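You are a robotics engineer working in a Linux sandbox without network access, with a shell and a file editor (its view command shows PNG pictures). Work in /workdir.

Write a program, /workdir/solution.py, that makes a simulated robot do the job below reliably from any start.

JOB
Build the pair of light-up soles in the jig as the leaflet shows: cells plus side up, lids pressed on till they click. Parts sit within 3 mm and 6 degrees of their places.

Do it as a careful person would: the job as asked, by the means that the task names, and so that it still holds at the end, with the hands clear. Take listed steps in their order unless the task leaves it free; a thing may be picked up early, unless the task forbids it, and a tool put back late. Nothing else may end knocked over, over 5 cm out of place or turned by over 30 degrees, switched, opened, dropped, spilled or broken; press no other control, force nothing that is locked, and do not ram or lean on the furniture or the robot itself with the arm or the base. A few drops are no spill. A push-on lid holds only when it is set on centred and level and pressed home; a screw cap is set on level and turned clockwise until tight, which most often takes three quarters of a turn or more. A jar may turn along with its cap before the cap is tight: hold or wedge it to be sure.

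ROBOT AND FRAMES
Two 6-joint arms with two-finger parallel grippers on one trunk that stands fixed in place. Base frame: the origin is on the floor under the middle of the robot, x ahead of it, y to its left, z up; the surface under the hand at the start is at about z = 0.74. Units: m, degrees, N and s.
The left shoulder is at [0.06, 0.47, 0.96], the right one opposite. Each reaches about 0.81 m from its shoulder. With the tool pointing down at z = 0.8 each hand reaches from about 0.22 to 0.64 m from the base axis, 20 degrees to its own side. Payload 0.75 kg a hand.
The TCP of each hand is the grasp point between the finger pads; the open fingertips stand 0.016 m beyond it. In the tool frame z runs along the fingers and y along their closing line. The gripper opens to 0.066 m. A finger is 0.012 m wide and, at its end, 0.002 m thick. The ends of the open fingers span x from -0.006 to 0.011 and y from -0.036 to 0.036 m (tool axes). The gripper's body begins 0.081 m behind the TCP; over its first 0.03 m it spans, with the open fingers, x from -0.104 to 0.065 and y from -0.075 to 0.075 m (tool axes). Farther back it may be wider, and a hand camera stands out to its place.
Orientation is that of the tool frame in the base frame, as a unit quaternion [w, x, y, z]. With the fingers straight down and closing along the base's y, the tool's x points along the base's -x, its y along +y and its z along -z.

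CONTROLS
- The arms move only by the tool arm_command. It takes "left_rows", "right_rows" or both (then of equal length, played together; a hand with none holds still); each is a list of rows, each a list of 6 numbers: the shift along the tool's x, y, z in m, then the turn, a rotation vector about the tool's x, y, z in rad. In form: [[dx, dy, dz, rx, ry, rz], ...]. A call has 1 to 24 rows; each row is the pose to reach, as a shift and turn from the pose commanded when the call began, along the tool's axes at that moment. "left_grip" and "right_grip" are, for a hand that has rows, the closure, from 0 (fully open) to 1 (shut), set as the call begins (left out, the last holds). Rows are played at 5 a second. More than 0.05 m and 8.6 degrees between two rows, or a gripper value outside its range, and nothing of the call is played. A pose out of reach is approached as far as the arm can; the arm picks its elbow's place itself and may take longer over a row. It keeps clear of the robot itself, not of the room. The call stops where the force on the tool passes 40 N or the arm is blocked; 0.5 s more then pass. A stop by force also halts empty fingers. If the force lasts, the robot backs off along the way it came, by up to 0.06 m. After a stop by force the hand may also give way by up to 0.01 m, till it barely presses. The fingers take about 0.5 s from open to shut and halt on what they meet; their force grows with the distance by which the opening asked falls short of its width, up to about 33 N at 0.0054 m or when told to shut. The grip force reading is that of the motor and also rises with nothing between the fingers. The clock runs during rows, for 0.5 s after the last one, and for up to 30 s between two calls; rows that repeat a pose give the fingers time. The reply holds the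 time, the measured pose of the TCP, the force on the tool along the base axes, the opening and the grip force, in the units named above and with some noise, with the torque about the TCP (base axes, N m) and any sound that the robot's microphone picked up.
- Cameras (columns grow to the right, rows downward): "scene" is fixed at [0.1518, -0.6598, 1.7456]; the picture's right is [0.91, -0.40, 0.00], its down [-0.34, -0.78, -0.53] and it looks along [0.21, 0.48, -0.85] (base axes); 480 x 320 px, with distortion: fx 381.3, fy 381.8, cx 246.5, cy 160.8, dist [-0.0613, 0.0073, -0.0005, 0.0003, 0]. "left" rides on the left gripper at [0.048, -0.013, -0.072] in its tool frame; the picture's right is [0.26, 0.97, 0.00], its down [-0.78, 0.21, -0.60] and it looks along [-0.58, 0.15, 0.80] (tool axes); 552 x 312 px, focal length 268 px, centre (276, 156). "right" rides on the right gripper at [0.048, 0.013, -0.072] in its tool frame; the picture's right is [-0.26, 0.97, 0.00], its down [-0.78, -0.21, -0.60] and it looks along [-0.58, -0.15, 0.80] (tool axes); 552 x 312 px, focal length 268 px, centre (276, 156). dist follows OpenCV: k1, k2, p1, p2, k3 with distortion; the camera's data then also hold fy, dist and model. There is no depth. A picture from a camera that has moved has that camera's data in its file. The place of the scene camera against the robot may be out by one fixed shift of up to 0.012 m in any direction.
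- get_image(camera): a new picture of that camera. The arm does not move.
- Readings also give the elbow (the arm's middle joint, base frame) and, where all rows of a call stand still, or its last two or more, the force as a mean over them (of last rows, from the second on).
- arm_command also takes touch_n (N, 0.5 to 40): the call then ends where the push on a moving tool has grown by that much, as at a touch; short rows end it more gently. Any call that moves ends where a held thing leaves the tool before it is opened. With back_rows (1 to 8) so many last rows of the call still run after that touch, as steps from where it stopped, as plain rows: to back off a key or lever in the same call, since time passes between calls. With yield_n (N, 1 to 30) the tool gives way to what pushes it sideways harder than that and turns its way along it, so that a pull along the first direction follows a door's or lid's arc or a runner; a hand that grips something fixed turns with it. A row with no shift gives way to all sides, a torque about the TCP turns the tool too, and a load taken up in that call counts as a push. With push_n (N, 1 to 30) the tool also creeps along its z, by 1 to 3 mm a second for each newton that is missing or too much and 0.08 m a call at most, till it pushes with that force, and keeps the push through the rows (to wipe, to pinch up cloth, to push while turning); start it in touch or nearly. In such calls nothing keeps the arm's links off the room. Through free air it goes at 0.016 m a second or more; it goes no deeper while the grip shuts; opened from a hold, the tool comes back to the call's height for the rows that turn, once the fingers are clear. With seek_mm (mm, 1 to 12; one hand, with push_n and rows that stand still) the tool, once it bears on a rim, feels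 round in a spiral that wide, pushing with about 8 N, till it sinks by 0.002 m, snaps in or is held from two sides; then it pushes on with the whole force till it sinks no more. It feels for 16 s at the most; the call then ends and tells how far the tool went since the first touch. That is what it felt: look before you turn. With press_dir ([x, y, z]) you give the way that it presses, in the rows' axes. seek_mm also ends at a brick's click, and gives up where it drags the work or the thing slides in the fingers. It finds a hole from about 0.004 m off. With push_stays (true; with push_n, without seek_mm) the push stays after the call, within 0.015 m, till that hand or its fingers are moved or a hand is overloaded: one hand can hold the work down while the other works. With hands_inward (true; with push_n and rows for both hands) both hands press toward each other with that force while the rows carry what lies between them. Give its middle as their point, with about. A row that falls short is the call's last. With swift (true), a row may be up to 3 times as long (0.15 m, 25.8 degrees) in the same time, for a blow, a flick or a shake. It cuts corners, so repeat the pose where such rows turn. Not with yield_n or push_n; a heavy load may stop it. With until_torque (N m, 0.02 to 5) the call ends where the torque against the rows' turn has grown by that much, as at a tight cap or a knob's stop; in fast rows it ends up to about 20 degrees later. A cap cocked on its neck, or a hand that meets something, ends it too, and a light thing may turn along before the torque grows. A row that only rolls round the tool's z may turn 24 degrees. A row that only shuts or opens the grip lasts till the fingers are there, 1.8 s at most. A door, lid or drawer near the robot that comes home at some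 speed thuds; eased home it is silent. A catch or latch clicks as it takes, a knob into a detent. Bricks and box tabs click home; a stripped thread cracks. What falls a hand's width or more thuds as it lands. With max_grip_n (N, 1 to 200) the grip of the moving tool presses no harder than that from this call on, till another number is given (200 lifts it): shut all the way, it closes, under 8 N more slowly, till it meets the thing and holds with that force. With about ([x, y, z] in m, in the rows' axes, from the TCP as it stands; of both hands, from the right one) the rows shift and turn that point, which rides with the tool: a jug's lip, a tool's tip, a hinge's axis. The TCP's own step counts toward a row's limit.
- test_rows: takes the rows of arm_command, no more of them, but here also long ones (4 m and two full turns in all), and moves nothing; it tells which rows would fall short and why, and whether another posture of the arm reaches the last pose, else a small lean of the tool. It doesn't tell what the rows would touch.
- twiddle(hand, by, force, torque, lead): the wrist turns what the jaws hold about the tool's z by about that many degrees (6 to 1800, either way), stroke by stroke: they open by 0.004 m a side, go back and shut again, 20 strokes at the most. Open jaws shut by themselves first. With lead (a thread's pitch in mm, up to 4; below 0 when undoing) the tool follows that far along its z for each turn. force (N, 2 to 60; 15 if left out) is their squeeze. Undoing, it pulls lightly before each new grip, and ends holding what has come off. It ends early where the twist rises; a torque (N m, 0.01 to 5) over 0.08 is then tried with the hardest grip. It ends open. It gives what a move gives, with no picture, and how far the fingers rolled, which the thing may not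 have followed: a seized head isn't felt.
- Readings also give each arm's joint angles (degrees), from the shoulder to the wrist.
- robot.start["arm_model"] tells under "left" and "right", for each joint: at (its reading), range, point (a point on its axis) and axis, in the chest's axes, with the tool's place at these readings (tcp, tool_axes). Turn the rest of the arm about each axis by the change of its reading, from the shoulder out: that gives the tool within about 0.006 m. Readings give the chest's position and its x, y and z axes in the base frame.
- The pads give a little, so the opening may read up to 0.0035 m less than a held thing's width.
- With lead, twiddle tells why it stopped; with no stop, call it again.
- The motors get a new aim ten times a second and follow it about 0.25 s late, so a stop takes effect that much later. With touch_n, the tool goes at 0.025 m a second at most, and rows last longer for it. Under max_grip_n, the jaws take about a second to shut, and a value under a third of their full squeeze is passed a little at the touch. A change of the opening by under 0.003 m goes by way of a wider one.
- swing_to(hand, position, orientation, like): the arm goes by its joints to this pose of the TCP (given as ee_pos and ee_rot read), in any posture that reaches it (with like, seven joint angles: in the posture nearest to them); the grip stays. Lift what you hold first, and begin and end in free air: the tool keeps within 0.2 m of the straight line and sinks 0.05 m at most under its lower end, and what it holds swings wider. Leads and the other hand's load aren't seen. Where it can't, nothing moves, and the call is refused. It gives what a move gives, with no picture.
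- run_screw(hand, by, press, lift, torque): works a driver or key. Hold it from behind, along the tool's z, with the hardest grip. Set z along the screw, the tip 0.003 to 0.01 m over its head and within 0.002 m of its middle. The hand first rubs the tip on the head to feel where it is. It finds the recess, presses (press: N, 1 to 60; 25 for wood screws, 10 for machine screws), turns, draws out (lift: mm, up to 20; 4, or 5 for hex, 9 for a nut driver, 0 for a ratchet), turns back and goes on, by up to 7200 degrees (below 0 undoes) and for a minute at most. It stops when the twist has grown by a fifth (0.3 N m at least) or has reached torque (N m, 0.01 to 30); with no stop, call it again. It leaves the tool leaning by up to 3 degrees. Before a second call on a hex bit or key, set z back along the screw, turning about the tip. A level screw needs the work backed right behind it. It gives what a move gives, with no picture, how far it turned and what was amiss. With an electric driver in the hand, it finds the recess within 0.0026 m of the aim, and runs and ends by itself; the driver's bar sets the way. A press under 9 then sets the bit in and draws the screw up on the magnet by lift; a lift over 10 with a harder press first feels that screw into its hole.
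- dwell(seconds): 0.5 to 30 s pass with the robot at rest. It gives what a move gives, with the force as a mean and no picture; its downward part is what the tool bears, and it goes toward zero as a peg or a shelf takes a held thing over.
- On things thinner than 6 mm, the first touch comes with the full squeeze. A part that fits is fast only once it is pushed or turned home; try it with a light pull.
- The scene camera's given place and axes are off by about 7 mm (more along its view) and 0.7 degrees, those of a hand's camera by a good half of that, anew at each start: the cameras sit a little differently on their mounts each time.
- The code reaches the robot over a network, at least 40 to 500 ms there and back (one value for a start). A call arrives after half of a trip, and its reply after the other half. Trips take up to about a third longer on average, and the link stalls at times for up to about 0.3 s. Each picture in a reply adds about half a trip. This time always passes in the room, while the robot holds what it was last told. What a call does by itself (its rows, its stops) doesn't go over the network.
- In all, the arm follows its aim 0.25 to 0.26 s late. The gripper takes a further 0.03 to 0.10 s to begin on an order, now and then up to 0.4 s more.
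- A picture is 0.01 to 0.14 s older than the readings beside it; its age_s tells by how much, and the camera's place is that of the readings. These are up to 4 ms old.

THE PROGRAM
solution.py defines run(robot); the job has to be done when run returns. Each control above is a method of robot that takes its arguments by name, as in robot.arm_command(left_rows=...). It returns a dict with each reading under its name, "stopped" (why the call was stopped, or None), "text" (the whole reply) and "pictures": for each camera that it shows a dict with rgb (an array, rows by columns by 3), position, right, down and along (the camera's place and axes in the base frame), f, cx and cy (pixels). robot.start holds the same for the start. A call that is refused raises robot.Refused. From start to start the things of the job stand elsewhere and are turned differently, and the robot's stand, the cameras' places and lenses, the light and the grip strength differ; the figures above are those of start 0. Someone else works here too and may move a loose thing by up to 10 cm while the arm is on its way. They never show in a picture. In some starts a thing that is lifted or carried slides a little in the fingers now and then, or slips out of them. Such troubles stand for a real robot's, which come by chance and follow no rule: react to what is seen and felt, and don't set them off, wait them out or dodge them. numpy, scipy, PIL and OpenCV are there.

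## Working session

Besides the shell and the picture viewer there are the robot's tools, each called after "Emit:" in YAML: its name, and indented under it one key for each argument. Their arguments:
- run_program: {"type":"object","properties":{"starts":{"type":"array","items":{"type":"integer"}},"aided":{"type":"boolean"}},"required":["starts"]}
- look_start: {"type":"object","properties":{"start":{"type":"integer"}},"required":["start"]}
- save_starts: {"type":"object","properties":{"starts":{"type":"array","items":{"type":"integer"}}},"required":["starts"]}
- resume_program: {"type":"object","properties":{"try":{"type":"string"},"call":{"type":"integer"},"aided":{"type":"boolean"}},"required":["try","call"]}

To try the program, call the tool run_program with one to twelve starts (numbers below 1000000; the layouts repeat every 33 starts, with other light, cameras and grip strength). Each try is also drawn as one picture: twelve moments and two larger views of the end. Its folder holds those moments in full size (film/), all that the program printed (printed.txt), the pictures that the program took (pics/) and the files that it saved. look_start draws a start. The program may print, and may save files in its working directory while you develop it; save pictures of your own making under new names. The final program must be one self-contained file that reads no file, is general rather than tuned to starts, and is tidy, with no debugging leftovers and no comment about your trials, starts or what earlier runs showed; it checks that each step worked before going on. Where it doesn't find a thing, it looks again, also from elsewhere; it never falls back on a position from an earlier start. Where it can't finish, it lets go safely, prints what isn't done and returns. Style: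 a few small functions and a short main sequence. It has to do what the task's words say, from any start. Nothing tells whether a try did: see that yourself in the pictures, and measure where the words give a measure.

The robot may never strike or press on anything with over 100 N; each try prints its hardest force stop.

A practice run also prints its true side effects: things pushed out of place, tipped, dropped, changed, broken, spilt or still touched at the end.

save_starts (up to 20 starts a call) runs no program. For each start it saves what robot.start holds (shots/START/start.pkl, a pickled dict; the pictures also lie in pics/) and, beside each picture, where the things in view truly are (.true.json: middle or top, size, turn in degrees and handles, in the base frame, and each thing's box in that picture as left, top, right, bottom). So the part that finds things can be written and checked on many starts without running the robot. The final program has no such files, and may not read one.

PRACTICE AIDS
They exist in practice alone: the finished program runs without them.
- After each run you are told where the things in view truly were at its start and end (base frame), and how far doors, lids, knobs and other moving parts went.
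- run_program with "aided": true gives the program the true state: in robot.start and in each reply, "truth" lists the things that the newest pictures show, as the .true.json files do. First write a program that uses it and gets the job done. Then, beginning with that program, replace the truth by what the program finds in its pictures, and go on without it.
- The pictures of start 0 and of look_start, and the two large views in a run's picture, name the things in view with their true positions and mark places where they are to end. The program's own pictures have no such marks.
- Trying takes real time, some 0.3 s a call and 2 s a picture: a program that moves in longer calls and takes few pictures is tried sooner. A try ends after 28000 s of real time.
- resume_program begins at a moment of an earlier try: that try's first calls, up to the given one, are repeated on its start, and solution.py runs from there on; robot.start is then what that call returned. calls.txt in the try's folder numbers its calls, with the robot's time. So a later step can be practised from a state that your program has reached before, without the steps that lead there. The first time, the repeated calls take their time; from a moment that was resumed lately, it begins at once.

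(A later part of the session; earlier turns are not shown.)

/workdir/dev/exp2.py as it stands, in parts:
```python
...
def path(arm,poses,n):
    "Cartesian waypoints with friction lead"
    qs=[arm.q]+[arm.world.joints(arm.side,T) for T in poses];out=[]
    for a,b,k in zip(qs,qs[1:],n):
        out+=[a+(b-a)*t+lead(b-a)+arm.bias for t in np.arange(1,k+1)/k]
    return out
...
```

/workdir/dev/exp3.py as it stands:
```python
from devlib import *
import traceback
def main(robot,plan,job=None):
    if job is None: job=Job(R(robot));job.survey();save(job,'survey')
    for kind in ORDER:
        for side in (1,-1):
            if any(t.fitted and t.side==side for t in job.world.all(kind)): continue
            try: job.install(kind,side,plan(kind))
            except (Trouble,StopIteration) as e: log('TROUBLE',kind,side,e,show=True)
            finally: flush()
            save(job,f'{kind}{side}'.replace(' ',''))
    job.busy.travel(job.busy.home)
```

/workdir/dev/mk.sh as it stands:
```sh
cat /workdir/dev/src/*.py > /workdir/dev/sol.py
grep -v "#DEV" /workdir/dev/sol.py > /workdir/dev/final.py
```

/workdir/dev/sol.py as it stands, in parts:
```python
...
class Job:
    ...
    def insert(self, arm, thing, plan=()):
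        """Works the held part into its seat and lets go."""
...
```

```bash
cd /workdir && cat dev/src/f_job.py
```

```text
# ---------------------------------------------------------------- finding the parts

ORDER = ("outsole", "midsole", "ball cushion", "toe cushion", "shank", "heel light", "cell", "lid")
SOUGHT = ("jig", "cell rest", "outsole", "midsole", "ball cushion", "toe cushion", "shank", "heel light", "lid")
ASKEW = np.r_[3, 3, 3, rad([9, 9, 4])]
# By how many degrees a part is tipped to go in, and the directions of the corners that may go first.
LEADS = {"outsole": (6, [270, 85]), "midsole": (6, [270, 85]), "ball cushion": (10, [60, 140, 240, 320]),
         "toe cushion": (10, [90, 220, 340]), "shank": (12, [30, 150, 210, 330]), "heel light": (8, [45, 135, 225, 315]),
         "cell": (18, np.arange(0, 360, 15)), "lid": (12, np.arange(0, 360, 15))}
SURVEY = [(310, 500), (300, 270), (290, 50), (450, 30), (470, 270), (480, 510), (650, 500), (650, 280), (620, 80)]


class Job:
    def __init__(self, robot):
        self.world = World()
        self.room = Room(self.world)
        self.arms = {side: Arm(robot, self.room, side) for side in (1, -1)}
        self.busy = None

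    @property
    def jig(self):
        return max(self.world.all("jig"), key=lambda t: t.score)

    def use(self, side):
        """Gives the bench to one arm."""
        if self.busy not in (None, self.arms[side]):
            self.busy.travel(self.busy.home)
        self.busy = self.arms[side]
        return self.busy

    def scan(self, view):
        seen = [thing for kind in SOUGHT for thing in self.world.notice(view, kind)]
        self.room.note(view)
        return seen

    def survey(self):
        for arm in sorted(self.arms.values(), key=lambda arm: -arm.side * arm.T[1, 3]):
            arm.travel(arm.home, OPEN)
        for side in (1, -1):
            arm, shots = self.use(side), []
            for x, y in SURVEY:
                T, cost = arm.viewpoint(np.array([x, y * side, TABLE]), 300)
                if cost < np.inf:
                    arm.travel(T)
                    shots.append(arm.picture())
            arm.mount, quality = fit_mount([View(p, arm.mount, OPEN) for p, _ in shots], arm.mount, OPEN)
            for shot in shots[3:] + shots[2::-1]:
                self.scan(arm.view(*shot))
        for rest in self.world.all("cell rest"):
            self.world.put(Thing("cell", 1), raised(rest.T, REST_HEIGHT), np.r_[1.5, 1.5, LYING[2:]])

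    def seat_for(self, kind, side):
        """The thing that a part goes into, and the part's pose in its frame."""
        def fitted(kind):
            return next(t for t in self.world.all(kind) if t.fitted and t.side == side)

        if kind == "outsole":
            return self.jig, pose((*JIG_POCKET * [side, 1], 7.9))
        if kind == "midsole":
            return fitted("outsole"), pose(4.1 * Z)
        if kind in POCKETS:
            return fitted("midsole"), pose((*np.multiply(POCKETS[kind][0], [side, 1]), 12.2 * (kind != "heel light")))
        return fitted("heel light"), pose({"cell": 8.8, "lid": 12}[kind] * Z)

    def loose(self, kind, side):
        return [t for t in self.world.all(kind) if not t.seat and (t.side == side or kind not in HANDED)]

    def search(self, kind, side, near):
        """Looks for a part, from the place where it was last seen outward."""
        spots = sorted(([x, y * s, TABLE] for x, y in SURVEY for s in (1, -1)), key=lambda p: norm(p - near))
        view = None
        for point in np.array([near, near] + spots):
            arm = self.use(min(self.arms, key=lambda s: self.arms[s].viewpoint(point, 290)[1] + (self.arms[s] is not self.busy)))
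            T, cost = arm.viewpoint(point, 290, view)
            if cost < np.inf:
                arm.travel(T, OPEN)
                view = arm.look()
                if set(self.scan(view)) & set(self.loose(kind, side)):
                    return
        raise Trouble(f"no {kind} is to be found")

    def look(self, arm):
        """A picture, which is also tied to the jig and to what lies in it."""
        view = arm.look()
        covered = [t.seat for t in self.world.all("midsole") if t is not arm.load]
        for thing in self.world.things:
            if thing is self.jig or thing.fitted and thing.shape.holes and thing not in covered:
                self.world.observe(view, thing, enough=0.12)
        return view

    def pick(self, arm, thing, grasp):
        """Takes hold of a part and lifts it. Tells whether that worked."""
        def above(height):
            return raised(thing.T @ grasp.T, height)

        def in_sight():
            return self.world.observe(self.look(arm), thing)

        arm.travel(above(60), grasp.opening)
        if not in_sight():
            return False
        arm.glide(above(28))
        for _ in range(5):
            if not in_sight():
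                return False
            arm.glide(above(0), sure=False)
            miss = (arm.T - above(0)) @ [3, 0, 16, 1]
            log('miss', miss[:3] @ arm.T[:3, :3], miss[2])  #DEV
            if abs(miss[2]) < min(1.4, DEPTHS[thing.kind] / 3) and abs(miss[:3] @ arm.T[:3, 0]) < 2.5:
                break
            arm.rise(26)
        arm.grip(0)
        self.world.loosen(thing, 2)
        view = self.look(arm)
        log('width', arm.width, grasp.width, truth_of(thing))  #DEV
        if abs(arm.width - grasp.width) > 1.5 + grasp.width / 10 or not self.world.observe(view, thing):
            arm.grip(grasp.opening)
            return False
        arm.load, thing.seat, thing.fitted = thing, None, False
        arm.hold = arm.grasped = inv(view.hand) @ thing.T
        arm.rise(55)
        arm.look()
        return True

    def let_go(self, arm, T, doubt):
        thing, arm.load = arm.load, None
        arm.grip(arm.width + 8)
        self.world.put(thing, T, doubt)
        arm.rise(55)

    def set_down(self, arm, spot):
        arm.travel(raised(spot, 55) @ inv(arm.hold))
        for height in (22, -1):
            self.look(arm)
            arm.glide(raised(spot, height) @ inv(arm.hold), sure=height > 0)
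        self.let_go(arm, level(arm.T @ arm.hold, spot[2, 3]), np.r_[2, 2, LYING[2:5], 0.04])

    def room_to_sink(self, arm, thing):
        """The height above home at which the fingertips come to bear on the seat."""
        return max(0, thing.seat.top[2] - carry(thing.goal @ inv(arm.hold), skin(arm.width))[:, 2].min())

    def hook_in(self, arm, thing):
        """Dips a corner of the held part into the seat, draws it against the walls and lays the part level."""
        tilt, angles = LEADS[thing.kind]
        depth, heights = thing.depth, self.room.heights(thing)

        def tilted(way, share, shift, height):
            rim = at_height(thing.shape.rim * (0.8 if thing.kind == "lid" else 1), 0)
            corner = rim[np.argmax(rim @ way)]
            tip = pose(corner + shift * way + height * Z) @ spin(np.cross(Z, way), rad(tilt * share)) @ pose(-corner)
            return thing.goal @ tip @ inv(arm.hold)

        def cost(way):
            T = tilted(way, 1, 0, depth)
            fingers = carry(T, skin(arm.width))[:, 2].min() - thing.seat.top[2]
            reach = norm(carry(T, 16 * Z[None]) - thing.goal[:3, :3] @ way * thing.shape.radius - thing.goal[:3, 3])
            return strain(self.world, arm.side, heights, T[None], arm.width, 20)[0] + max(0, 4 - fingers) / 2 + reach / 80

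        way = min((np.array([np.cos(a) * thing.side, np.sin(a), 0]) for a in rad(angles)), key=cost)
        arm.trace([tilted(way, 1, -3, depth + 26)], [4])
        for height in (14, 6):
            self.look(arm)
            arm.glide(tilted(way, 1, -3, depth + height))
        arm.glide(tilted(way, 1, -3, depth - 4.5), sure=False)
        log('hook', way, deg(twist(inv(thing.goal) @ arm.T @ arm.hold)), werr(arm.T, tilted(way, 1, -3, depth - 4.5)))  #DEV
        poses, low = [tilted(way, 1, 3, depth - 5.5)], min(depth - 4.5, self.room_to_sink(arm, thing))
        if thing.kind != "cell":
            poses += [tilted(way, 0, 2, depth - 6), tilted(way, 0, 0.5, low - 3)]
        arm.trace(poses + [raised(poses[-1], -0.5)], [5, 8, 4, 2])

    def shake_in(self, arm, thing):
        """Presses the held part lightly on its seat and stirs it about till it sinks."""
        for height in (16, 6):
            self.look(arm)
            arm.glide(raised(thing.goal, thing.depth + height) @ inv(arm.hold))
        T = raised(thing.goal, thing.depth - 3.5) @ inv(arm.hold)
        arm.glide(T, sure=False)
        sink = max(0, thing.depth - 3.5 - self.room_to_sink(arm, thing)) + 1.5
        moves = self.world.joints(arm.side, pose(np.array([X, Y, -sink * Z])) @ T) - self.world.joints(arm.side, T)
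        t = np.linspace(0, 1, 21)
        radius, angle = 4.5 * np.sin(np.pi * t ** 1.3).clip(0) ** 0.7, 6 * np.pi * t
        stir = np.c_[radius * np.cos(angle), radius * np.sin(angle)] @ moves[:2]
        stir[:, 5] += np.sin(np.pi * t) * np.sin(1.6 * angle) * min(rad(3), 2 / thing.shape.radius)
        stir[1:-1] += 0.6 * FRICTION * np.tanh(np.diff(stir, axis=0)[:-1] / rad(0.2)) * [1, 0, 0, 1, 1, 1]
        stops = list(arm.aim + stir + np.outer(t ** 2, moves[2]))
        arm.play(stops[1:] + stops[-1:] * 2)

    def insert(self, arm, thing, plan=()):
        """Works the held part into its seat and lets go."""
        arm.travel(raised(thing.goal, thing.depth + 50) @ inv(arm.hold))
        self.look(arm)
        for i, method in enumerate([getattr(self, m) for m in plan] + [self.hook_in, self.shake_in] * 3):
            method(arm, thing)
            self.stirred(thing)
            self.look(arm)
            proud = thing.proud(arm.T @ arm.hold)
            ok = thing.kind == "cell" or proud < thing.depth - np.clip((thing.depth - self.room_to_sink(arm, thing)) / 3, 0.8, 3)
            log('TRIAL', thing.kind, method.__name__, 'OK' if ok else 'no', 'proud %.1f depth %.1f lift %.1f' % (proud, thing.depth, self.room_to_sink(arm, thing)), deg(twist(inv(thing.goal) @ arm.T @ arm.hold)), truth_of(thing))  #DEV
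            if ok and i >= len(plan) - 1:
                break
            arm.rise(thing.depth + 32)
        self.let_go(arm, thing.goal, ASKEW)

    def stirred(self, thing):
        for t in thing.stack()[1:-1]:
            self.world.loosen(t, 0.5)

    def inspect(self, arm, thing):
        """Finds from two sides how a part lies at its seat. Tells whether it was seen there."""
        rim, starts = at_height(thing.shape.rim, 0), [pose(), pose(thing.depth * Z)]
        for way in at_height(circle(4) / 2, 0):
            low, length = rim[np.argmin(rim @ way)], np.ptp(rim @ way)
            starts.append(pose(low + 2 * way) @ spin(np.cross(way, Z), min(thing.depth / length, 0.4)) @ pose(-low))
        self.world.put(thing, thing.goal, ASKEW)
        view, seen = None, 0
        for _ in range(4):
            arm.travel(arm.viewpoint(thing.top, 140 + 0.8 * thing.shape.radius, view)[0], OPEN)
            view = self.look(arm)
            fits = [self.world.trial(view, thing.shape, T, ASKEW / 3, hidden=self.world.hidden(view, thing, T), groups=(0, 2))
                    for T in thing.goal @ np.array(starts)]
            seen += self.world.observe(view, thing, max(fits, key=lambda f: f[1])[0], enough=0.3, reaches=(4, 2.5, 2))
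            log('inspect', np.array([f[1] * 10 for f in fits]), deg(twist(inv(thing.goal) @ thing.T)), 'proud', thing.proud(thing.T), truth_of(thing))  #DEV
            if seen == 2:
                break
        return seen == 2

    def fingertips(self, point, angles):
        """The handiest arm and pose for touching a point with the shut fingers."""
        poses, leans = hands_at(point, angles)
        heights = self.room.heights()
        costs = {side: leans + strain(self.world, side, heights, poses, 0, 30) + 0.4 * (arm is not self.busy)
                 for side, arm in self.arms.items()}
        side = min(costs, key=lambda s: costs[s].min())
        if costs[side].min() == np.inf:
            raise Trouble("a place is out of reach")
        return self.use(side), poses[costs[side].argmin()]

    def touch(self, arm, thing, T):
        """Brings the shut fingers down to a pose that is given against a thing's seat."""
        local = inv(thing.goal) @ T
        arm.travel(raised(T, 55), 0)
        for height in (28, 13):
            self.look(arm)
            arm.glide(raised(thing.goal @ local, height))
        arm.glide(thing.goal @ local, sure=False)
        return thing.goal @ local

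    def nudge(self, thing):
        """Pushes the side of a part that rides on the rim of its seat inward."""
        outline = carry(inv(thing.goal) @ thing.T, at_height(thing.shape.rim, 0))
        outward = normals(thing.shape.rim)
        over = np.sum((outline[:, :2] - thing.shape.rim) * outward, 1)
        i = np.argmax(gaussian_filter1d(over + 0.5 * outline[:, 2], 2, mode="wrap"))
        way = thing.goal[:3, :2] @ outward[i]
        edge = carry(thing.T, at_height(thing.shape.rim[i:i + 1], thing.shape.height))[0]
        floor = max(t.top[2] for t in thing.stack()[1:])
        arm, T = self.fingertips(np.r_[edge[:2], floor + 0.5], np.arctan2(way[1], way[0]) + rad([-30, 0, 30]))
        body = carry(T, np.linspace(skin(0), np.roll(skin(0), -4, 0), 8)[:, np.r_[0:4, 12:16]].reshape(-1, 3))
        front = np.max((edge - body[body[:, 2] < edge[2] + 1]) @ way, initial=2)
        T = self.touch(arm, thing, pose((front + 3.5) * way) @ T)
        end = pose(-(6 + np.clip(over[i], 1, 5)) * way) @ T
        arm.trace([end, pose(-0.5 * way) @ end, raised(pose(4 * way) @ end, 4)], [8, 2, 3])
        log('NUDGE', thing.kind, way, over[i], front)  #DEV
        arm.rise(45)
        self.stirred(thing)
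        return arm

    def press(self, lid):
        """Presses the middle of a lid ever harder. Tells whether it clicked."""
        arm, T = self.fingertips(lid.top, rad(np.arange(0, 180, 20)))
        T, clicked = self.touch(arm, lid, T), False
        start = arm.aim - self.world.joints(arm.side, T)
        for depth in range(8, 60, 8):
            stops = start + self.world.joints(arm.side, raised(T, np.array([4, 0, 0, 0]) - depth))
            reply = arm.play(list(stops))
            log('press', depth, werr(arm.T, T), reply[arm.name + '_wrist_force'])  #DEV
            clicked = "click" in reply["text"]
            if clicked or reply["stopped"] or norm((arm.T - T)[:2, 3]) > 7:
                break
        arm.trace([raised(T, 1), raised(T, 45)], [4, 3])
        self.stirred(lid)
        return clicked

    def settle(self, arm, thing):
        """Checks a part that was let go at its seat and helps it in. Tells whether it sits."""
        for _ in range(5):
            if not self.inspect(arm, thing):
                return False
            offset = norm((inv(thing.goal) @ thing.T)[:2, 3])
            if thing.proud(thing.T) < min(thing.depth / 2, 3) + 1.5 * (thing.kind == "lid") and offset < 2.5:
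                self.world.put(thing, level(thing.T, thing.goal[2, 3]), np.r_[0.6, 0.6, LYING[2:5], 0.6 / thing.shape.radius])
                thing.fitted = True
                return True
            if offset > 7:
                return False
            arm = self.nudge(thing)
        return False

    def install(self, kind, side, plan=()):
        seat, local = self.seat_for(kind, side)
        thing, near = None, self.jig.T[:3, 3]
        for _ in range(9):
            if thing not in self.world.things:
                if not self.loose(kind, side):
                    self.search(kind, side, near)
                thing = max(self.loose(kind, side), key=lambda t: t.T[1, 3] * side)
            thing.side, near = side, thing.T[:3, 3]
            self.room.settle(self.jig)
            legs = route(self.room, thing, seat.T @ local)
            if not legs:
                raise Trouble(f"the {kind} is out of reach")
            leg = legs[0]
            log('LEG', kind, side, leg.side, leg.last, leg.grasp.width, np.degrees(np.arcsin(leg.grasp.T[2, 0])), leg.target[:3, 3])  #DEV
            arm = self.use(leg.side)
            try:
                if not self.pick(arm, thing, leg.grasp):
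                    raise Slipped
                if not leg.last:
                    self.set_down(arm, leg.target)
                    continue
                thing.seat, thing.local = seat, local @ spin(Z, yaw_of(inv(seat.T @ local) @ leg.target))
                self.insert(arm, thing, plan)
                if self.settle(arm, thing) and (kind != "lid" or self.press(thing)):
                    return
            except Slipped:
                log('SLIPPED')  #DEV
                near, arm.load = np.r_[(arm.T if arm.load else thing.T)[:2, 3], TABLE], None
                self.world.things.remove(thing)
                self.search(kind, side, near)
        raise Trouble(f"the {kind} won't go in")
```

```bash
cd /workdir && sh dev/mk.sh && python3 -c "
import sys; sys.path.insert(0,'dev')
import exp3"
```

```text
(no output)
```

Emit:
run_program:
  starts: [12,1]
  aided: true

```text
start 12: the program ran to its end; ended at 2218 s after 1232 calls; force stops 4, the hardest at 50 N; side effects: none; picture: runs/016_start12/film.png
truly, at the start (base frame, m): left outsole middle [0.532, 0.261, 0.747], turned 92.0 degrees; left midsole middle [0.459, -0.201, 0.749], turned -92.0 degrees; left ball cushion middle [0.676, 0.271, 0.744], turned -127.0 degrees; left toe cushion middle [0.291, -0.278, 0.744], turned 59.0 degrees; shank middle [0.289, 0.178, 0.744], turned -10.0 degrees; heel light middle [0.534, 0.566, 0.748], turned -163.0 degrees; coin cell middle [0.712, 0.398, 0.758], turned -110.0 degrees; right outsole middle [0.506, -0.098, 0.747], turned -91.0 degrees; right midsole middle [0.577, 0.408, 0.749], turned -91.0 degrees; right ball cushion middle [0.293, -0.127, 0.744], turned -129.0 degrees; right toe cushion middle [0.433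, 0.414, 0.744], turned 31.0 degrees; shank middle [0.3, -0.022, 0.744], turned -79.0 degrees; heel light middle [0.494, -0.378, 0.748], turned -141.0 degrees; coin cell middle [0.575, -0.306, 0.758], turned -118.0 degrees; cell lid middle [0.399, 0.338, 0.745], turned 153.0 degrees; cell lid middle [0.671, -0.212, 0.745], turned -32.0 degrees
truly, at the end (base frame, m): left outsole middle [0.486, 0.127, 0.755], turned -90.0 degrees; left midsole middle [0.487, 0.126, 0.761], turned -89.0 degrees; right outsole middle [0.484, 0.023, 0.755], turned -90.0 degrees; right midsole middle [0.484, 0.023, 0.761], turned -89.0 degrees; heel light middle [0.425, 0.022, 0.76], turned -89.0 degrees; cell rest middle [0.575, -0.306, 0.748], turned -118.0 degrees; cell rest middle [0.712, 0.398, 0.748], turned -110.0 degrees
TROUBLE shank 1 no shank is to be found
TROUBLE shank -1 no shank is to be found
TROUBLE lid 1 no lid is to be found
TROUBLE lid -1 no lid is to be found

start 1: the program ran to its end; ended at 2342 s after 1294 calls; force stops 10, the hardest at 51 N; side effects: none; picture: runs/016_start1/film.png
truly, at the start (base frame, m): left outsole middle [0.41, 0.323, 0.747], turned -90.0 degrees; left midsole middle [0.463, -0.187, 0.749], turned -90.0 degrees; left ball cushion middle [0.511, 0.461, 0.744], turned -90.0 degrees; left toe cushion middle [0.257, -0.081, 0.744], turned -85.0 degrees; shank middle [0.372, 0.441, 0.744], turned 162.0 degrees; heel light middle [0.341, 0.502, 0.748], turned 100.0 degrees; coin cell middle [0.668, 0.472, 0.758], turned -70.0 degrees; right outsole middle [0.425, -0.049, 0.747], turned -93.0 degrees; right midsole middle [0.629, 0.57, 0.749], turned 77.0 degrees; right ball cushion middle [0.365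, -0.311, 0.744], turned -150.0 degrees; right toe cushion middle [0.256, 0.055, 0.744], turned 157.0 degrees; shank middle [0.53, -0.297, 0.744], turned -68.0 degrees; heel light middle [0.266, -0.141, 0.748], turned 79.0 degrees; coin cell middle [0.61, -0.288, 0.758], turned -85.0 degrees; cell lid middle [0.267, 0.484, 0.745], turned -72.0 degrees; cell lid middle [0.615, -0.209, 0.745], turned -169.0 degrees
truly, at the end (base frame, m): left outsole middle [0.435, 0.177, 0.755], turned -90.0 degrees; left midsole middle [0.435, 0.176, 0.761], turned -90.0 degrees; left ball cushion middle [0.466, 0.176, 0.768], turned -90.0 degrees; left toe cushion middle [0.503, 0.177, 0.768], turned -88.0 degrees; shank middle [0.422, 0.176, 0.769], turned -90.0 degrees; heel light middle [0.376, 0.175, 0.768], turned -89.0 degrees; right outsole middle [0.436, 0.072, 0.755], turned -90.0 degrees; right midsole middle [0.436, 0.072, 0.761], turned -89.0 degrees; right ball cushion middle [0.467, 0.072, 0.768], turned -89.0 degrees; right toe cushion middle [0.505, 0.073, 0.768], turned -91.0 degrees; shank middle [0.427, 0.161, 0.775], turned -90.0 degrees; heel light middle [0.377, 0.072, 0.76], turned 91.0 degrees; coin cell middle [0.377, 0.072, 0.763], turned -84.0 degrees; cell lid middle [0.378, 0.175, 0.786], turned 154.0 degrees; cell lid middle [0.376, 0.192, 0.776], turned 110.0 degrees; cell rest middle [0.61, -0.288, 0.748], turned -85.0 degrees
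TROUBLE shank -1 no shank is to be found
TROUBLE lid 1 no lid is to be found
TROUBLE lid -1 no lid is to be found
```

View /workdir/runs/016_start12/film.png

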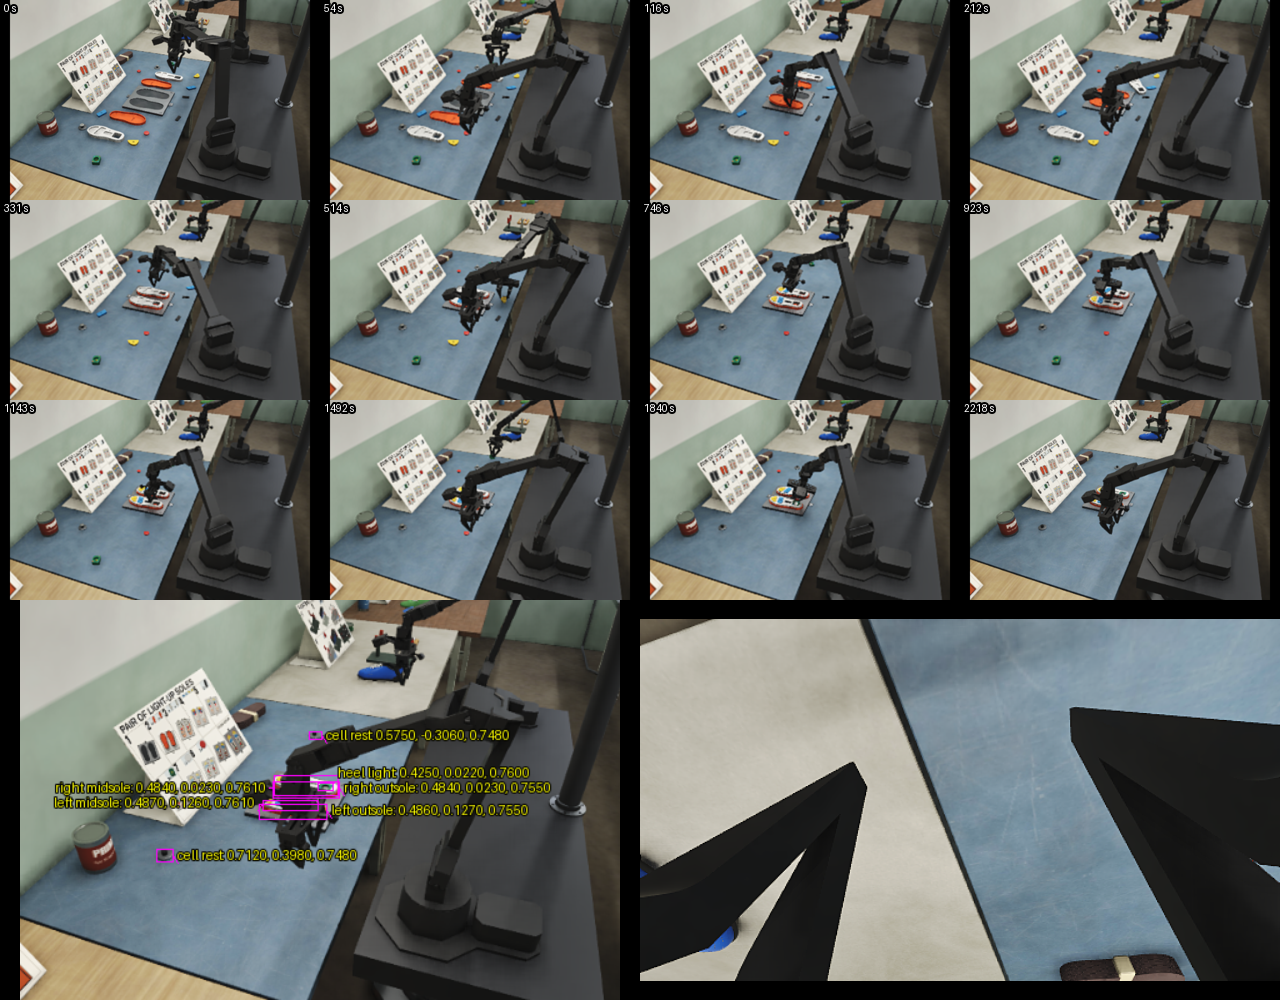

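```bash
cd /workdir; grep -E "LEG|TRIAL|SLIPPED|TROUBLE|NUDGE|press|REPLY|SAVED" runs/016_start12/log.txt | cut -c1-210
```

```text
[42 70] SAVED survey
[42 70] LEG outsole 1 1 True 62.26 6.00 [486.3 128.3 747.8]
[66 121] TRIAL outsole hook_in OK proud 0.1 depth 4.9 lift 0.0 [ 0.   0.7 -0.1 -0.1  0.1 -0.2] <485 127 z8-22 yaw-90 tilt0>
[72 131] SAVED outsole1
[72 131] LEG outsole -1 -1 True 61.22 12.00 [486.5  23.9 747.9]
[95 171] TRIAL outsole hook_in OK proud 0.6 depth 4.9 lift 0.0 [-0.4 -0.1 -0.   0.3 -0.3 -0.1] <485 23 z8-22 yaw-90 tilt0>
[101 180] SAVED outsole-1
[101 180] LEG midsole 1 -1 False 55.58 6.00 [ 380. -115.  740.]
[117 207] LEG midsole 1 1 True 55.58 18.00 [487.  128.2 752. ]
[139 248] TRIAL midsole shake_in OK proud 2.4 depth 9.9 lift 1.1 [ 1.1  0.3  1.3  0.4 -1.   0.1] <486 126 z12-34 yaw-90 tilt1>
[148 264] TRIAL midsole hook_in OK proud 3.5 depth 9.9 lift 0.9 [1.  0.2 1.9 1.  0.2 0.1] <485 126 z12-35 yaw-90 tilt1>
[154 273] SAVED midsole1
[154 273] LEG midsole -1 1 True 55.58 -6.00 [486.9  24.7 752.1]
[174 311] TRIAL midsole shake_in OK proud 0.4 depth 9.9 lift 0.0 [ 0.8  0.6  0.2 -0.1  0.1 -0.5] <486 126 z12-30 yaw-90 tilt0>
[183 328] TRIAL midsole hook_in OK proud 3.4 depth 9.9 lift 0.0 [ 1.9  0.4  1.9  0.9 -0.2  0.1] <486 126 z12-30 yaw-90 tilt0>
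[189 338] SAVED midsole-1
[189 338] LEG ball cushion 1 1 True 52.01 18.00 [517.6 128.2 764. ]
[219 393] TRIAL ball cushion shake_in no proud 6.5 depth 5.9 lift 2.4 [ 2.3  2.5  5.7  2.3 -0.3  0.4] <519 124 z28-39 yaw-90 tilt2>
[228 409] TRIAL ball cushion hook_in OK proud 3.5 depth 5.9 lift 2.1 [ 0.5  0.6  2.5  2.5 -0.6 -0.1] <517 126 z24-38 yaw-90 tilt6>
[234 417] SAVED ballcushion1
[234 417] LEG ball cushion -1 1 True 60.09 -18.00 [518.   23.2 764.3]
[253 453] TRIAL ball cushion shake_in no proud 4.7 depth 5.9 lift 2.0 [ 1.   2.   4.   2.2 -1.  -0.6] <518 21 z28-39 yaw-90 tilt2>
[262 469] TRIAL ball cushion hook_in OK proud 3.2 depth 5.9 lift 2.0 [ 0.5  1.   3.2 -0.   0.  -0.5] <518 21 z28-37 yaw-90 tilt1>
[269 482] SAVED ballcushion-1
[269 482] LEG toe cushion 1 -1 False 29.86 6.00 [300.  35. 740.]
[288 520] LEG toe cushion 1 1 True 29.86 12.00 [555.9 128.4 763.9]
[311 561] TRIAL toe cushion shake_in OK proud 2.5 depth 5.9 lift 2.2 [ 0.   0.5  2.2  0.1 -0.5  0.2] <555 126 z26-36 yaw-90 tilt1>
[320 577] TRIAL toe cushion hook_in OK proud 2.5 depth 5.9 lift 2.2 [-0.2  0.6  2.4 -0.2 -0.1 -0.4] <555 127 z27-36 yaw-90 tilt1>
[326 585] SAVED toecushion1
[326 585] LEG toe cushion -1 1 True 49.00 24.00 [556.8  23.9 764.2]
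[347 623] TRIAL toe cushion shake_in OK proud 3.2 depth 5.9 lift 3.1 [-0.   1.1  2.8 -0.2  0.9  0.8] <555 127 z24-33 yaw-90 tilt0>
[356 638] TRIAL toe cushion hook_in OK proud 5.0 depth 5.9 lift 4.4 [ 2.5  1.1  4.9 -0.1 -0.2 -0.3] <555 127 z24-33 yaw-90 tilt0>
[373 673] NUDGE toe cushion [ 0.6 -0.8  0. ] 1.69 5.67
[378 679] SAVED toecushion-1
[378 679] LEG shank 1 1 True 39.80 -0.00 [474.7 128.1 764. ]
[399 718] TRIAL shank shake_in OK proud 3.4 depth 5.9 lift 3.2 [ 0.1 -0.3  3.2 -0.5  0.  -0.1] <474 126 z27-37 yaw90 tilt2>
[408 734] TRIAL shank hook_in OK proud 4.3 depth 5.9 lift 3.0 [-0.3 -0.9  3.5 -0.4  4.5 -0.2] <473 125 z28-38 yaw89 tilt2>
[423 764] NUDGE shank [-0.  1. -0.] 0.46 3.00
[435 786] NUDGE shank [-0.  1. -0.] 0.44 3.00
[447 809] NUDGE shank [-0.1  1.  -0. ] 0.38 4.72
[459 831] NUDGE shank [-0.  1. -0.] 0.51 3.00
[471 853] NUDGE shank [-0.1  1.  -0. ] 0.37 3.00
[472 855] LEG shank 1 1 True 16.01 -0.00 [474.3 127.4 763.9]
[493 889] SLIPPED
[499 896] LEG shank 1 1 True 39.80 -0.00 [474.4 127.4 763.9]
[519 933] TRIAL shank shake_in no proud 9.4 depth 5.9 lift 5.3 [ 3.9  2.7  8.4  0.1 -7.4 -0.1] <476 120 z33-42 yaw90 tilt0>
[528 949] TRIAL shank hook_in no proud 8.5 depth 5.9 lift 4.7 [ 4.3  0.3  8.4  0.3 -0.4 -0.5] <474 121 z32-43 yaw90 tilt3>
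[537 966] TRIAL shank hook_in no proud 8.4 depth 5.9 lift 4.7 [ 4.1  1.7  8.3  0.4 -0.4 -0.2] <475 121 z32-43 yaw90 tilt4>
[545 981] TRIAL shank shake_in no proud 10.1 depth 5.9 lift 7.0 [ 4.7  3.4  8.2  0.6 12.7 -0.6] <477 120 z29-43 yaw90 tilt20>
[554 998] TRIAL shank hook_in no proud 8.4 depth 5.9 lift 7.3 [ 4.8  2.3  8.2  0.5  0.6 -0.8] <476 120 z31-43 yaw90 tilt10>
[562 1014] TRIAL shank shake_in no proud 9.4 depth 5.9 lift 7.7 [ 3.1  2.8  8.5  0.3  5.8 -0.3] <476 122 z31-43 yaw90 tilt10>
[571 1029] TRIAL shank hook_in no proud 9.0 depth 5.9 lift 7.6 [ 3.2  1.2  8.8  0.7 -0.2 -0.2] <474 122 z32-43 yaw90 tilt4>
[579 1045] TRIAL shank shake_in no proud 12.0 depth 5.9 lift 9.6 [ 4.6  2.4  9.9  1.  13.7 -0. ] <476 121 z30-45 yaw91 tilt22>
[595 1076] NUDGE shank [ 0.4 -0.9  0. ] 0.82 4.88
[607 1100] NUDGE shank [-0.  1. -0.] 0.48 3.00
[619 1121] NUDGE shank [-0.  1. -0.] 0.48 3.00
[631 1143] NUDGE shank [-0.  1. -0.] 0.43 3.00
[645 1171] NUDGE shank [-0.  1. -0.] 0.53 4.87
[646 1173] LEG shank 1 1 True 16.01 -0.00 [474.4 127.6 763.9]
[669 1214] SLIPPED
[717 1297] TROUBLE shank 1 no shank is to be found
[717 1297] SAVED shank1
[769 1394] TROUBLE shank -1 no shank is to be found
[769 1394] SAVED shank-1
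[769 1394] LEG heel light 1 1 True 30.90 -0.00 [428.4 127.3 751.8]
[793 1442] TRIAL heel light shake_in no proud 19.1 depth 18.1 lift 7.0 [-6.  -7.3 18.7 -1.   0.5 -0.2] <434 120 z30-47 yaw-90 tilt1>
[802 1458] TRIAL heel light hook_in OK proud 7.7 depth 18.1 lift 7.2 [-0.1 -0.6  7.4  1.  -0.1 -0.4] <428 125 z18-36 yaw-90 tilt1>
[808 1467] SAVED heellight1
[808 1467] LEG heel light -1 -1 True 36.90 12.00 [429.   23.5 752.2]
[830 1510] TRIAL heel light shake_in OK proud 6.2 depth 18.1 lift 5.6 [-0.7  0.2  6.   0.3  0.6 -0.2] <427 22 z17-35 yaw-90 tilt1>
[839 1527] TRIAL heel light hook_in OK proud 6.1 depth 18.1 lift 5.7 [ 0.1  0.5  6.  -0.2  0.2  0.3] <426 23 z17-34 yaw-89 tilt0>
[845 1535] SAVED heellight-1
[845 1535] LEG cell 1 1 True 19.78 24.00 [429.6 127.6 760.6]
[869 1579] TRIAL cell hook_in OK proud 10.7 depth 7.7 lift 7.2 [-1.4  0.7  7.6  0.2 18.3 -0.4] <427 126 z25-36 yaw-179 tilt17>
[875 1588] SAVED cell1
[875 1588] LEG cell -1 -1 True 19.78 12.00 [427.5  23.1 760.9]
[902 1636] TRIAL cell hook_in OK proud 9.7 depth 7.7 lift 6.8 [ -0.6   1.    7.5 -12.5   3.9  -0. ] <426 21 z27-36 yaw-106 tilt19>
[908 1644] SAVED cell-1
[908 1644] LEG lid 1 1 True 25.30 6.00 [429.2 127.7 764.2]
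[928 1680] TRIAL lid shake_in OK proud 1.6 depth 4.5 lift 0.6 [ 0.6 -0.5  0.7  3.4  2.2 -0.8] <429 125 z24-38 yaw-80 tilt9>
[937 1697] TRIAL lid hook_in OK proud 1.4 depth 4.5 lift 0.6 [ 1.1 -1.8  1.3 -0.1 -0.2 -0.4] <430 124 z23-40 yaw-80 tilt13>
[950 1719] REPLY None ['heard: snap']
[950 1719] press 8 [ 1.6 -0.9  0.7 -0.4 -0.2  0.1] [-4.4, 4.1, 15.1]
[951 1720] press 16 [ 1.7 -1.5  0.1 -0.6 -0.4 -0.1] [-8.2, 9.4, 26.4]
[952 1722] REPLY stopped in row 4 (left hand): the force on the tool passed its limit at 50 N (the readings are from after the stop); the commanded pose is now the measured one []
[952 1722] press 24 [ 4.4 -0.7  1.7 -0.9 -0.7 -0. ] [-3.0, 1.9, 0.5]
[953 1724] LEG lid 1 1 True 25.30 6.00 [429.8 127.2 764.3]
[974 1757] TRIAL lid shake_in OK proud -0.1 depth 4.5 lift 0.0 [ 0.   0.4 -0.2  0.  -0.3  0.8] <428 126 z25-34 yaw-83 tilt0>
[983 1773] TRIAL lid hook_in no proud 18.5 depth 4.5 lift 1.0 [-0.6 -7.9 17.4  4.5  2.  -0.3] <429 118 z40-53 yaw-85 tilt7>
[991 1790] REPLY None ['heard: pop']
[992 1790] TRIAL lid hook_in no proud 17.3 depth 4.5 lift 1.1 [ 0.2 -6.6 17.  -1.4 -0.5 -0.4] <429 119 z38-55 yaw-86 tilt13>
[1000 1807] TRIAL lid shake_in no proud 10.1 depth 4.5 lift 2.6 [ -1.2 -11.9   9.4   0.5   3.2  -2. ] <430 113 z30-54 yaw-87 tilt39>
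[1009 1823] TRIAL lid hook_in no proud 14.8 depth 4.5 lift 8.4 [ -0.  -15.5  11.  -17.3   2.4  -4.3] <430 112 z26-54 yaw-77 tilt47>
[1017 1840] TRIAL lid shake_in no proud 11.5 depth 4.5 lift 8.6 [ -3.3 -14.1  11.1  -0.2  -1.8  -1.6] <427 111 z26-56 yaw-71 tilt59>
[1026 1857] TRIAL lid hook_in no proud 12.1 depth 4.5 lift 9.5 [ -1.5 -16.6  10.6   6.4  -1.7   0.3] <429 110 z25-55 yaw-74 tilt51>
[1031 1866] REPLY stopped in row 9 (left hand): the force on the tool passed its limit at 40 N (the readings are from after the stop); the commanded pose is now the measured one []
[1033 1871] REPLY stopped in row 7 (left hand): the force on the tool passed its limit at 43 N (the readings are from after the stop); the commanded pose is now the measured one []
[1034 1871] TRIAL lid shake_in no proud 10.9 depth 4.5 lift 9.5 [ -6.8 -17.8  10.6  -0.6  -1.   -3.2] <423 108 z26-54 yaw-81 tilt44>
[1045 1888] LEG lid 1 1 True 25.30 6.00 [428.7 128.6 764.3]
[1048 1893] SLIPPED
[1078 1941] LEG lid 1 -1 False 25.25 24.00 [340.  35. 740.]
[1098 1980] LEG lid 1 1 True 25.30 6.00 [428.8 128.6 764.3]
[1106 1994] REPLY stopped in row 3 (left hand): the force on the tool passed its limit at 40 N (the readings are from after the stop); the commanded pose is now the measured one []
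[1131 2035] SLIPPED
[1178 2117] TROUBLE lid 1 no lid is to be found
[1178 2117] SAVED lid1
[1230 2212] TROUBLE lid -1 no lid is to be found
[1230 2212] SAVED lid-1
```

```bash
cd /workdir && grep -E "LEG|TRIAL|SLIPPED|TROUBLE|NUDGE|press|REPLY" runs/016_start1/log.txt | cut -c1-170 | sed 's/(the readings.*//; s/the force on the tool passed its limit//' | awk 'NR<=75'
```

```text
[42 70] LEG outsole 1 1 True 62.26 6.00 [437.2 174.7 747.8]
[65 117] SLIPPED
[68 121] LEG outsole 1 1 True 62.26 6.00 [437.2 174.7 747.9]
[87 151] TRIAL outsole hook_in OK proud 0.1 depth 4.9 lift 0.0 [ 0.7  0.5 -0.1  0.1 -0.1 -0.1] <435 177 z8-22 yaw-90 tilt0>
[93 160] LEG outsole -1 1 True 62.26 12.00 [436.1  70.3 747.9]
[115 196] TRIAL outsole hook_in OK proud 0.7 depth 4.9 lift 0.0 [ 0.7 -0.4  0.1 -0.4  0.1 -0.6] <435 72 z8-23 yaw-91 tilt0>
[121 204] LEG midsole 1 -1 False 55.58 6.00 [360. -40. 740.]
[145 248] LEG midsole 1 1 True 55.58 6.00 [437.5 174.1 752. ]
[170 295] TRIAL midsole shake_in OK proud 3.2 depth 9.9 lift 2.4 [ 0.4 -0.1  1.3 -0.  -3.2 -0.4] <435 177 z11-34 yaw-90 tilt3>
[179 311] TRIAL midsole hook_in OK proud 4.0 depth 9.9 lift 2.5 [ 0.3  0.   2.3 -1.1 -0.2 -0.1] <435 176 z14-34 yaw-90 tilt1>
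[185 319] LEG midsole -1 1 True 55.58 6.00 [435.7  70.1 752. ]
[199 348] SLIPPED
[202 352] LEG midsole -1 1 True 55.58 6.00 [435.6  70.2 752. ]
[222 388] TRIAL midsole shake_in OK proud 0.3 depth 9.9 lift 0.0 [ 0.6  1.1  0.1 -0.   0.3 -0.2] <435 177 z12-30 yaw-90 tilt0>
[231 404] TRIAL midsole hook_in OK proud 0.6 depth 9.9 lift 0.0 [ 0.9  0.3  0.3 -0.2  0.2  0.2] <435 177 z12-30 yaw-90 tilt0>
[237 415] LEG ball cushion 1 1 True 52.01 -0.00 [467.6 174.7 764.1]
[256 449] TRIAL ball cushion shake_in no proud 7.5 depth 5.9 lift 5.7 [ 1.4  1.4  6.5  1.2 -1.6  1. ] <469 175 z24-45 yaw-89 tilt12>
[265 465] TRIAL ball cushion hook_in no proud 5.9 depth 5.9 lift 5.7 [-0.6  0.8  5.6 -0.   0.5  0.2] <468 177 z24-44 yaw-89 tilt13>
[274 481] TRIAL ball cushion hook_in no proud 6.0 depth 5.9 lift 5.7 [ 0.2  1.   5.8  0.5 -0.3  0.3] <468 177 z24-44 yaw-89 tilt12>
[282 497] TRIAL ball cushion shake_in no proud 6.3 depth 5.9 lift 5.6 [ 1.1  1.3  5.9  0.3 -0.6  0.7] <469 176 z25-44 yaw-90 tilt10>
[291 512] TRIAL ball cushion hook_in no proud 6.7 depth 5.9 lift 6.2 [-0.   1.1  6.6  0.  -0.1  0.3] <469 177 z25-45 yaw-90 tilt13>
[299 528] TRIAL ball cushion shake_in no proud 7.3 depth 5.9 lift 5.9 [ 3.   2.2  6.6  0.8 -1.1  0.8] <469 174 z26-44 yaw-89 tilt9>
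[308 544] TRIAL ball cushion hook_in OK proud 3.8 depth 5.9 lift 3.2 [ 0.6  0.5  3.5  0.6 -0.3 -0.1] <467 177 z26-37 yaw-90 tilt3>
[314 554] LEG ball cushion -1 -1 False 26.36 6.00 [260. -15. 740.]
[332 587] LEG ball cushion -1 1 True 52.01 6.00 [466.6  68.9 764.2]
[337 598] SLIPPED
[340 602] LEG ball cushion -1 1 True 52.01 6.00 [466.6  68.9 764.2]
[360 639] TRIAL ball cushion shake_in OK proud 4.9 depth 5.9 lift 4.8 [ 1.8  0.2  4.3 -0.3 -1.2 -0.4] <467 70 z29-38 yaw-91 tilt1>
[369 655] TRIAL ball cushion hook_in OK proud 4.9 depth 5.9 lift 4.9 [ 3.8 -0.2  4.4  0.1 -1.1  0.3] <467 67 z30-39 yaw-90 tilt0>
[387 690] NUDGE ball cushion [-1.   0.2  0. ] 0.89 8.29
[401 718] NUDGE ball cushion [-0.1 -1.   0. ] 0.72 6.43
[413 741] NUDGE ball cushion [-0.1 -1.   0. ] 0.60 8.29
[425 764] NUDGE ball cushion [-0.1 -1.   0. ] 2.46 6.58
[430 771] LEG toe cushion 1 1 True 49.00 -0.00 [506.8 174.1 763.9]
[448 803] TRIAL toe cushion shake_in no proud 8.8 depth 5.9 lift 7.6 [ 3.   4.7  6.9 -0.6 -4.3 -2. ] <256 55 z0-9 yaw157 tilt0>
[457 819] TRIAL toe cushion hook_in no proud 7.3 depth 5.9 lift 7.6 [ 1.   1.6  7.1 -0.1 -0.4 -0.4] <256 55 z0-9 yaw157 tilt0>
[466 836] TRIAL toe cushion hook_in no proud 9.4 depth 5.9 lift 5.8 [ 0.8  2.9  7.8  2.4  4.9 -1.5] <256 55 z0-9 yaw157 tilt0>
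[474 852] TRIAL toe cushion shake_in OK proud 3.9 depth 5.9 lift 5.7 [-0.8  0.1  3.6  0.7  0.6  0.4] <256 55 z0-9 yaw157 tilt0>
[490 884] NUDGE toe cushion [-0.9  0.5  0. ] 0.95 10.00
[502 905] NUDGE toe cushion [-1.  -0.2  0. ] 0.99 6.43
[507 912] LEG toe cushion -1 1 True 49.00 6.00 [505.   70.5 764.1]
[527 949] TRIAL toe cushion shake_in OK proud 4.7 depth 5.9 lift 3.7 [-0.2  0.8  4.1  2.1 -1.1 -0.3] <505 72 z27-39 yaw-90 tilt3>
[536 965] TRIAL toe cushion hook_in OK proud 4.9 depth 5.9 lift 3.7 [ 0.6  2.5  4.8  0.5 -0.4  0. ] <508 72 z28-39 yaw-89 tilt2>
[552 999] NUDGE toe cushion [ 1. -0. -0.] 0.73 8.14
[557 1005] LEG shank 1 1 True 39.80 -0.00 [425.  174.2 763.9]
[577 1040] TRIAL shank shake_in no proud 6.9 depth 5.9 lift 4.0 [ 1.4  4.4  5.5  2.5 -4.8 -0.3] <427 175 z29-39 yaw-89 tilt2>
[586 1056] TRIAL shank hook_in OK proud 4.1 depth 5.9 lift 4.0 [ 0.1  0.5  4.1 -0.1  0.1  0.6] <424 176 z27-38 yaw-89 tilt5>
[599 1080] NUDGE shank [ 0.  1. -0.] 0.00 4.87
[612 1104] NUDGE shank [ 0.  1. -0.] -0.15 4.87
[625 1130] NUDGE shank [ 0.  1. -0.] -0.16 4.87
[638 1155] NUDGE shank [ 0.  1. -0.] 0.29 4.87
[651 1180] NUDGE shank [ 0.  1. -0.] -0.06 4.87
[652 1182] LEG shank 1 1 True 16.01 -6.00 [425.6 173.8 763.9]
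[675 1223] SLIPPED
[689 1241] LEG shank 1 -1 False 39.80 6.00 [280.  35. 740.]
[711 1285] LEG shank 1 1 True 39.80 -0.00 [425.6 173.8 763.9]
[731 1324] TRIAL shank shake_in no proud 9.2 depth 5.9 lift 6.9 [-5.3 -3.2  8.3  0.2 -6.  -0.7] <427 170 z30-43 yaw-90 tilt12>
[740 1341] TRIAL shank hook_in no proud 10.6 depth 5.9 lift 8.7 [-6.3 -1.1  9.7  1.2 -4.5  1. ] <425 169 z31-44 yaw-89 tilt10>
[749 1357] TRIAL shank hook_in no proud 10.9 depth 5.9 lift 8.4 [-7.1 -3.8 10.4 -1.   1.  -0.1] <427 169 z32-44 yaw-90 tilt6>
[757 1374] TRIAL shank shake_in no proud 11.2 depth 5.9 lift 9.1 [ -4.1  -2.7   9.6  -0.7 -10.   -0.7] <426 171 z29-44 yaw-90 tilt24>
[766 1390] TRIAL shank hook_in no proud 12.2 depth 5.9 lift 9.8 [-7.2 -0.8 10.5 -1.4 -9.  -1.6] <425 169 z30-45 yaw-91 tilt24>
[774 1406] TRIAL shank shake_in no proud 11.6 depth 5.9 lift 10.1 [-4.8 -3.6 10.2 -0.6 -8.7 -0.7] <427 171 z29-44 yaw-90 tilt25>
[783 1423] TRIAL shank hook_in no proud 12.8 depth 5.9 lift 10.6 [-8.4 -0.9 11.3 -1.1 -8.6 -1.3] <424 168 z30-45 yaw-91 tilt24>
[791 1439] TRIAL shank shake_in no proud 12.1 depth 5.9 lift 10.5 [-5.1 -3.8 10.6 -0.8 -8.7 -0.9] <427 171 z29-45 yaw-90 tilt25>
[802 1458] LEG shank -1 1 True 41.06 -18.00 [422.4  70.5 764.2]
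[806 1466] SLIPPED
[858 1562] TROUBLE shank -1 no shank is to be found
[858 1562] LEG heel light 1 1 True 30.90 -0.00 [379.6 173.5 751.8]
[879 1602] TRIAL heel light shake_in no proud 19.6 depth 18.1 lift 8.5 [ 8.4  8.4 18.8  1.7 -1.1  0. ] <386 167 z29-48 yaw-89 tilt2>
[888 1618] TRIAL heel light hook_in no proud 18.5 depth 18.1 lift 9.3 [ 0.5  3.1 16.2  6.9 -0.1  0.6] <380 175 z25-47 yaw-89 tilt7>
[897 1634] TRIAL heel light hook_in OK proud 9.8 depth 18.1 lift 9.5 [-0.   0.6  9.7 -0.1  0.   0.1] <378 175 z21-38 yaw-89 tilt0>
[903 1644] LEG heel light -1 1 True 36.90 18.00 [376.3  70.4 752.1]
[927 1690] TRIAL heel light shake_in no proud 19.0 depth 18.1 lift 9.4 [ 5.2  4.2 18.7  0.6  0.2  0.1] <380 67 z29-48 yaw91 tilt2>
[936 1707] TRIAL heel light hook_in OK proud 9.5 depth 18.1 lift 9.1 [ 0.2 -0.3  9.4 -0.1 -0.1  0.3] <377 71 z20-38 yaw91 tilt1>
[942 1715] LEG cell 1 1 True 19.78 6.00 [379.9 173.7 760.7]
```

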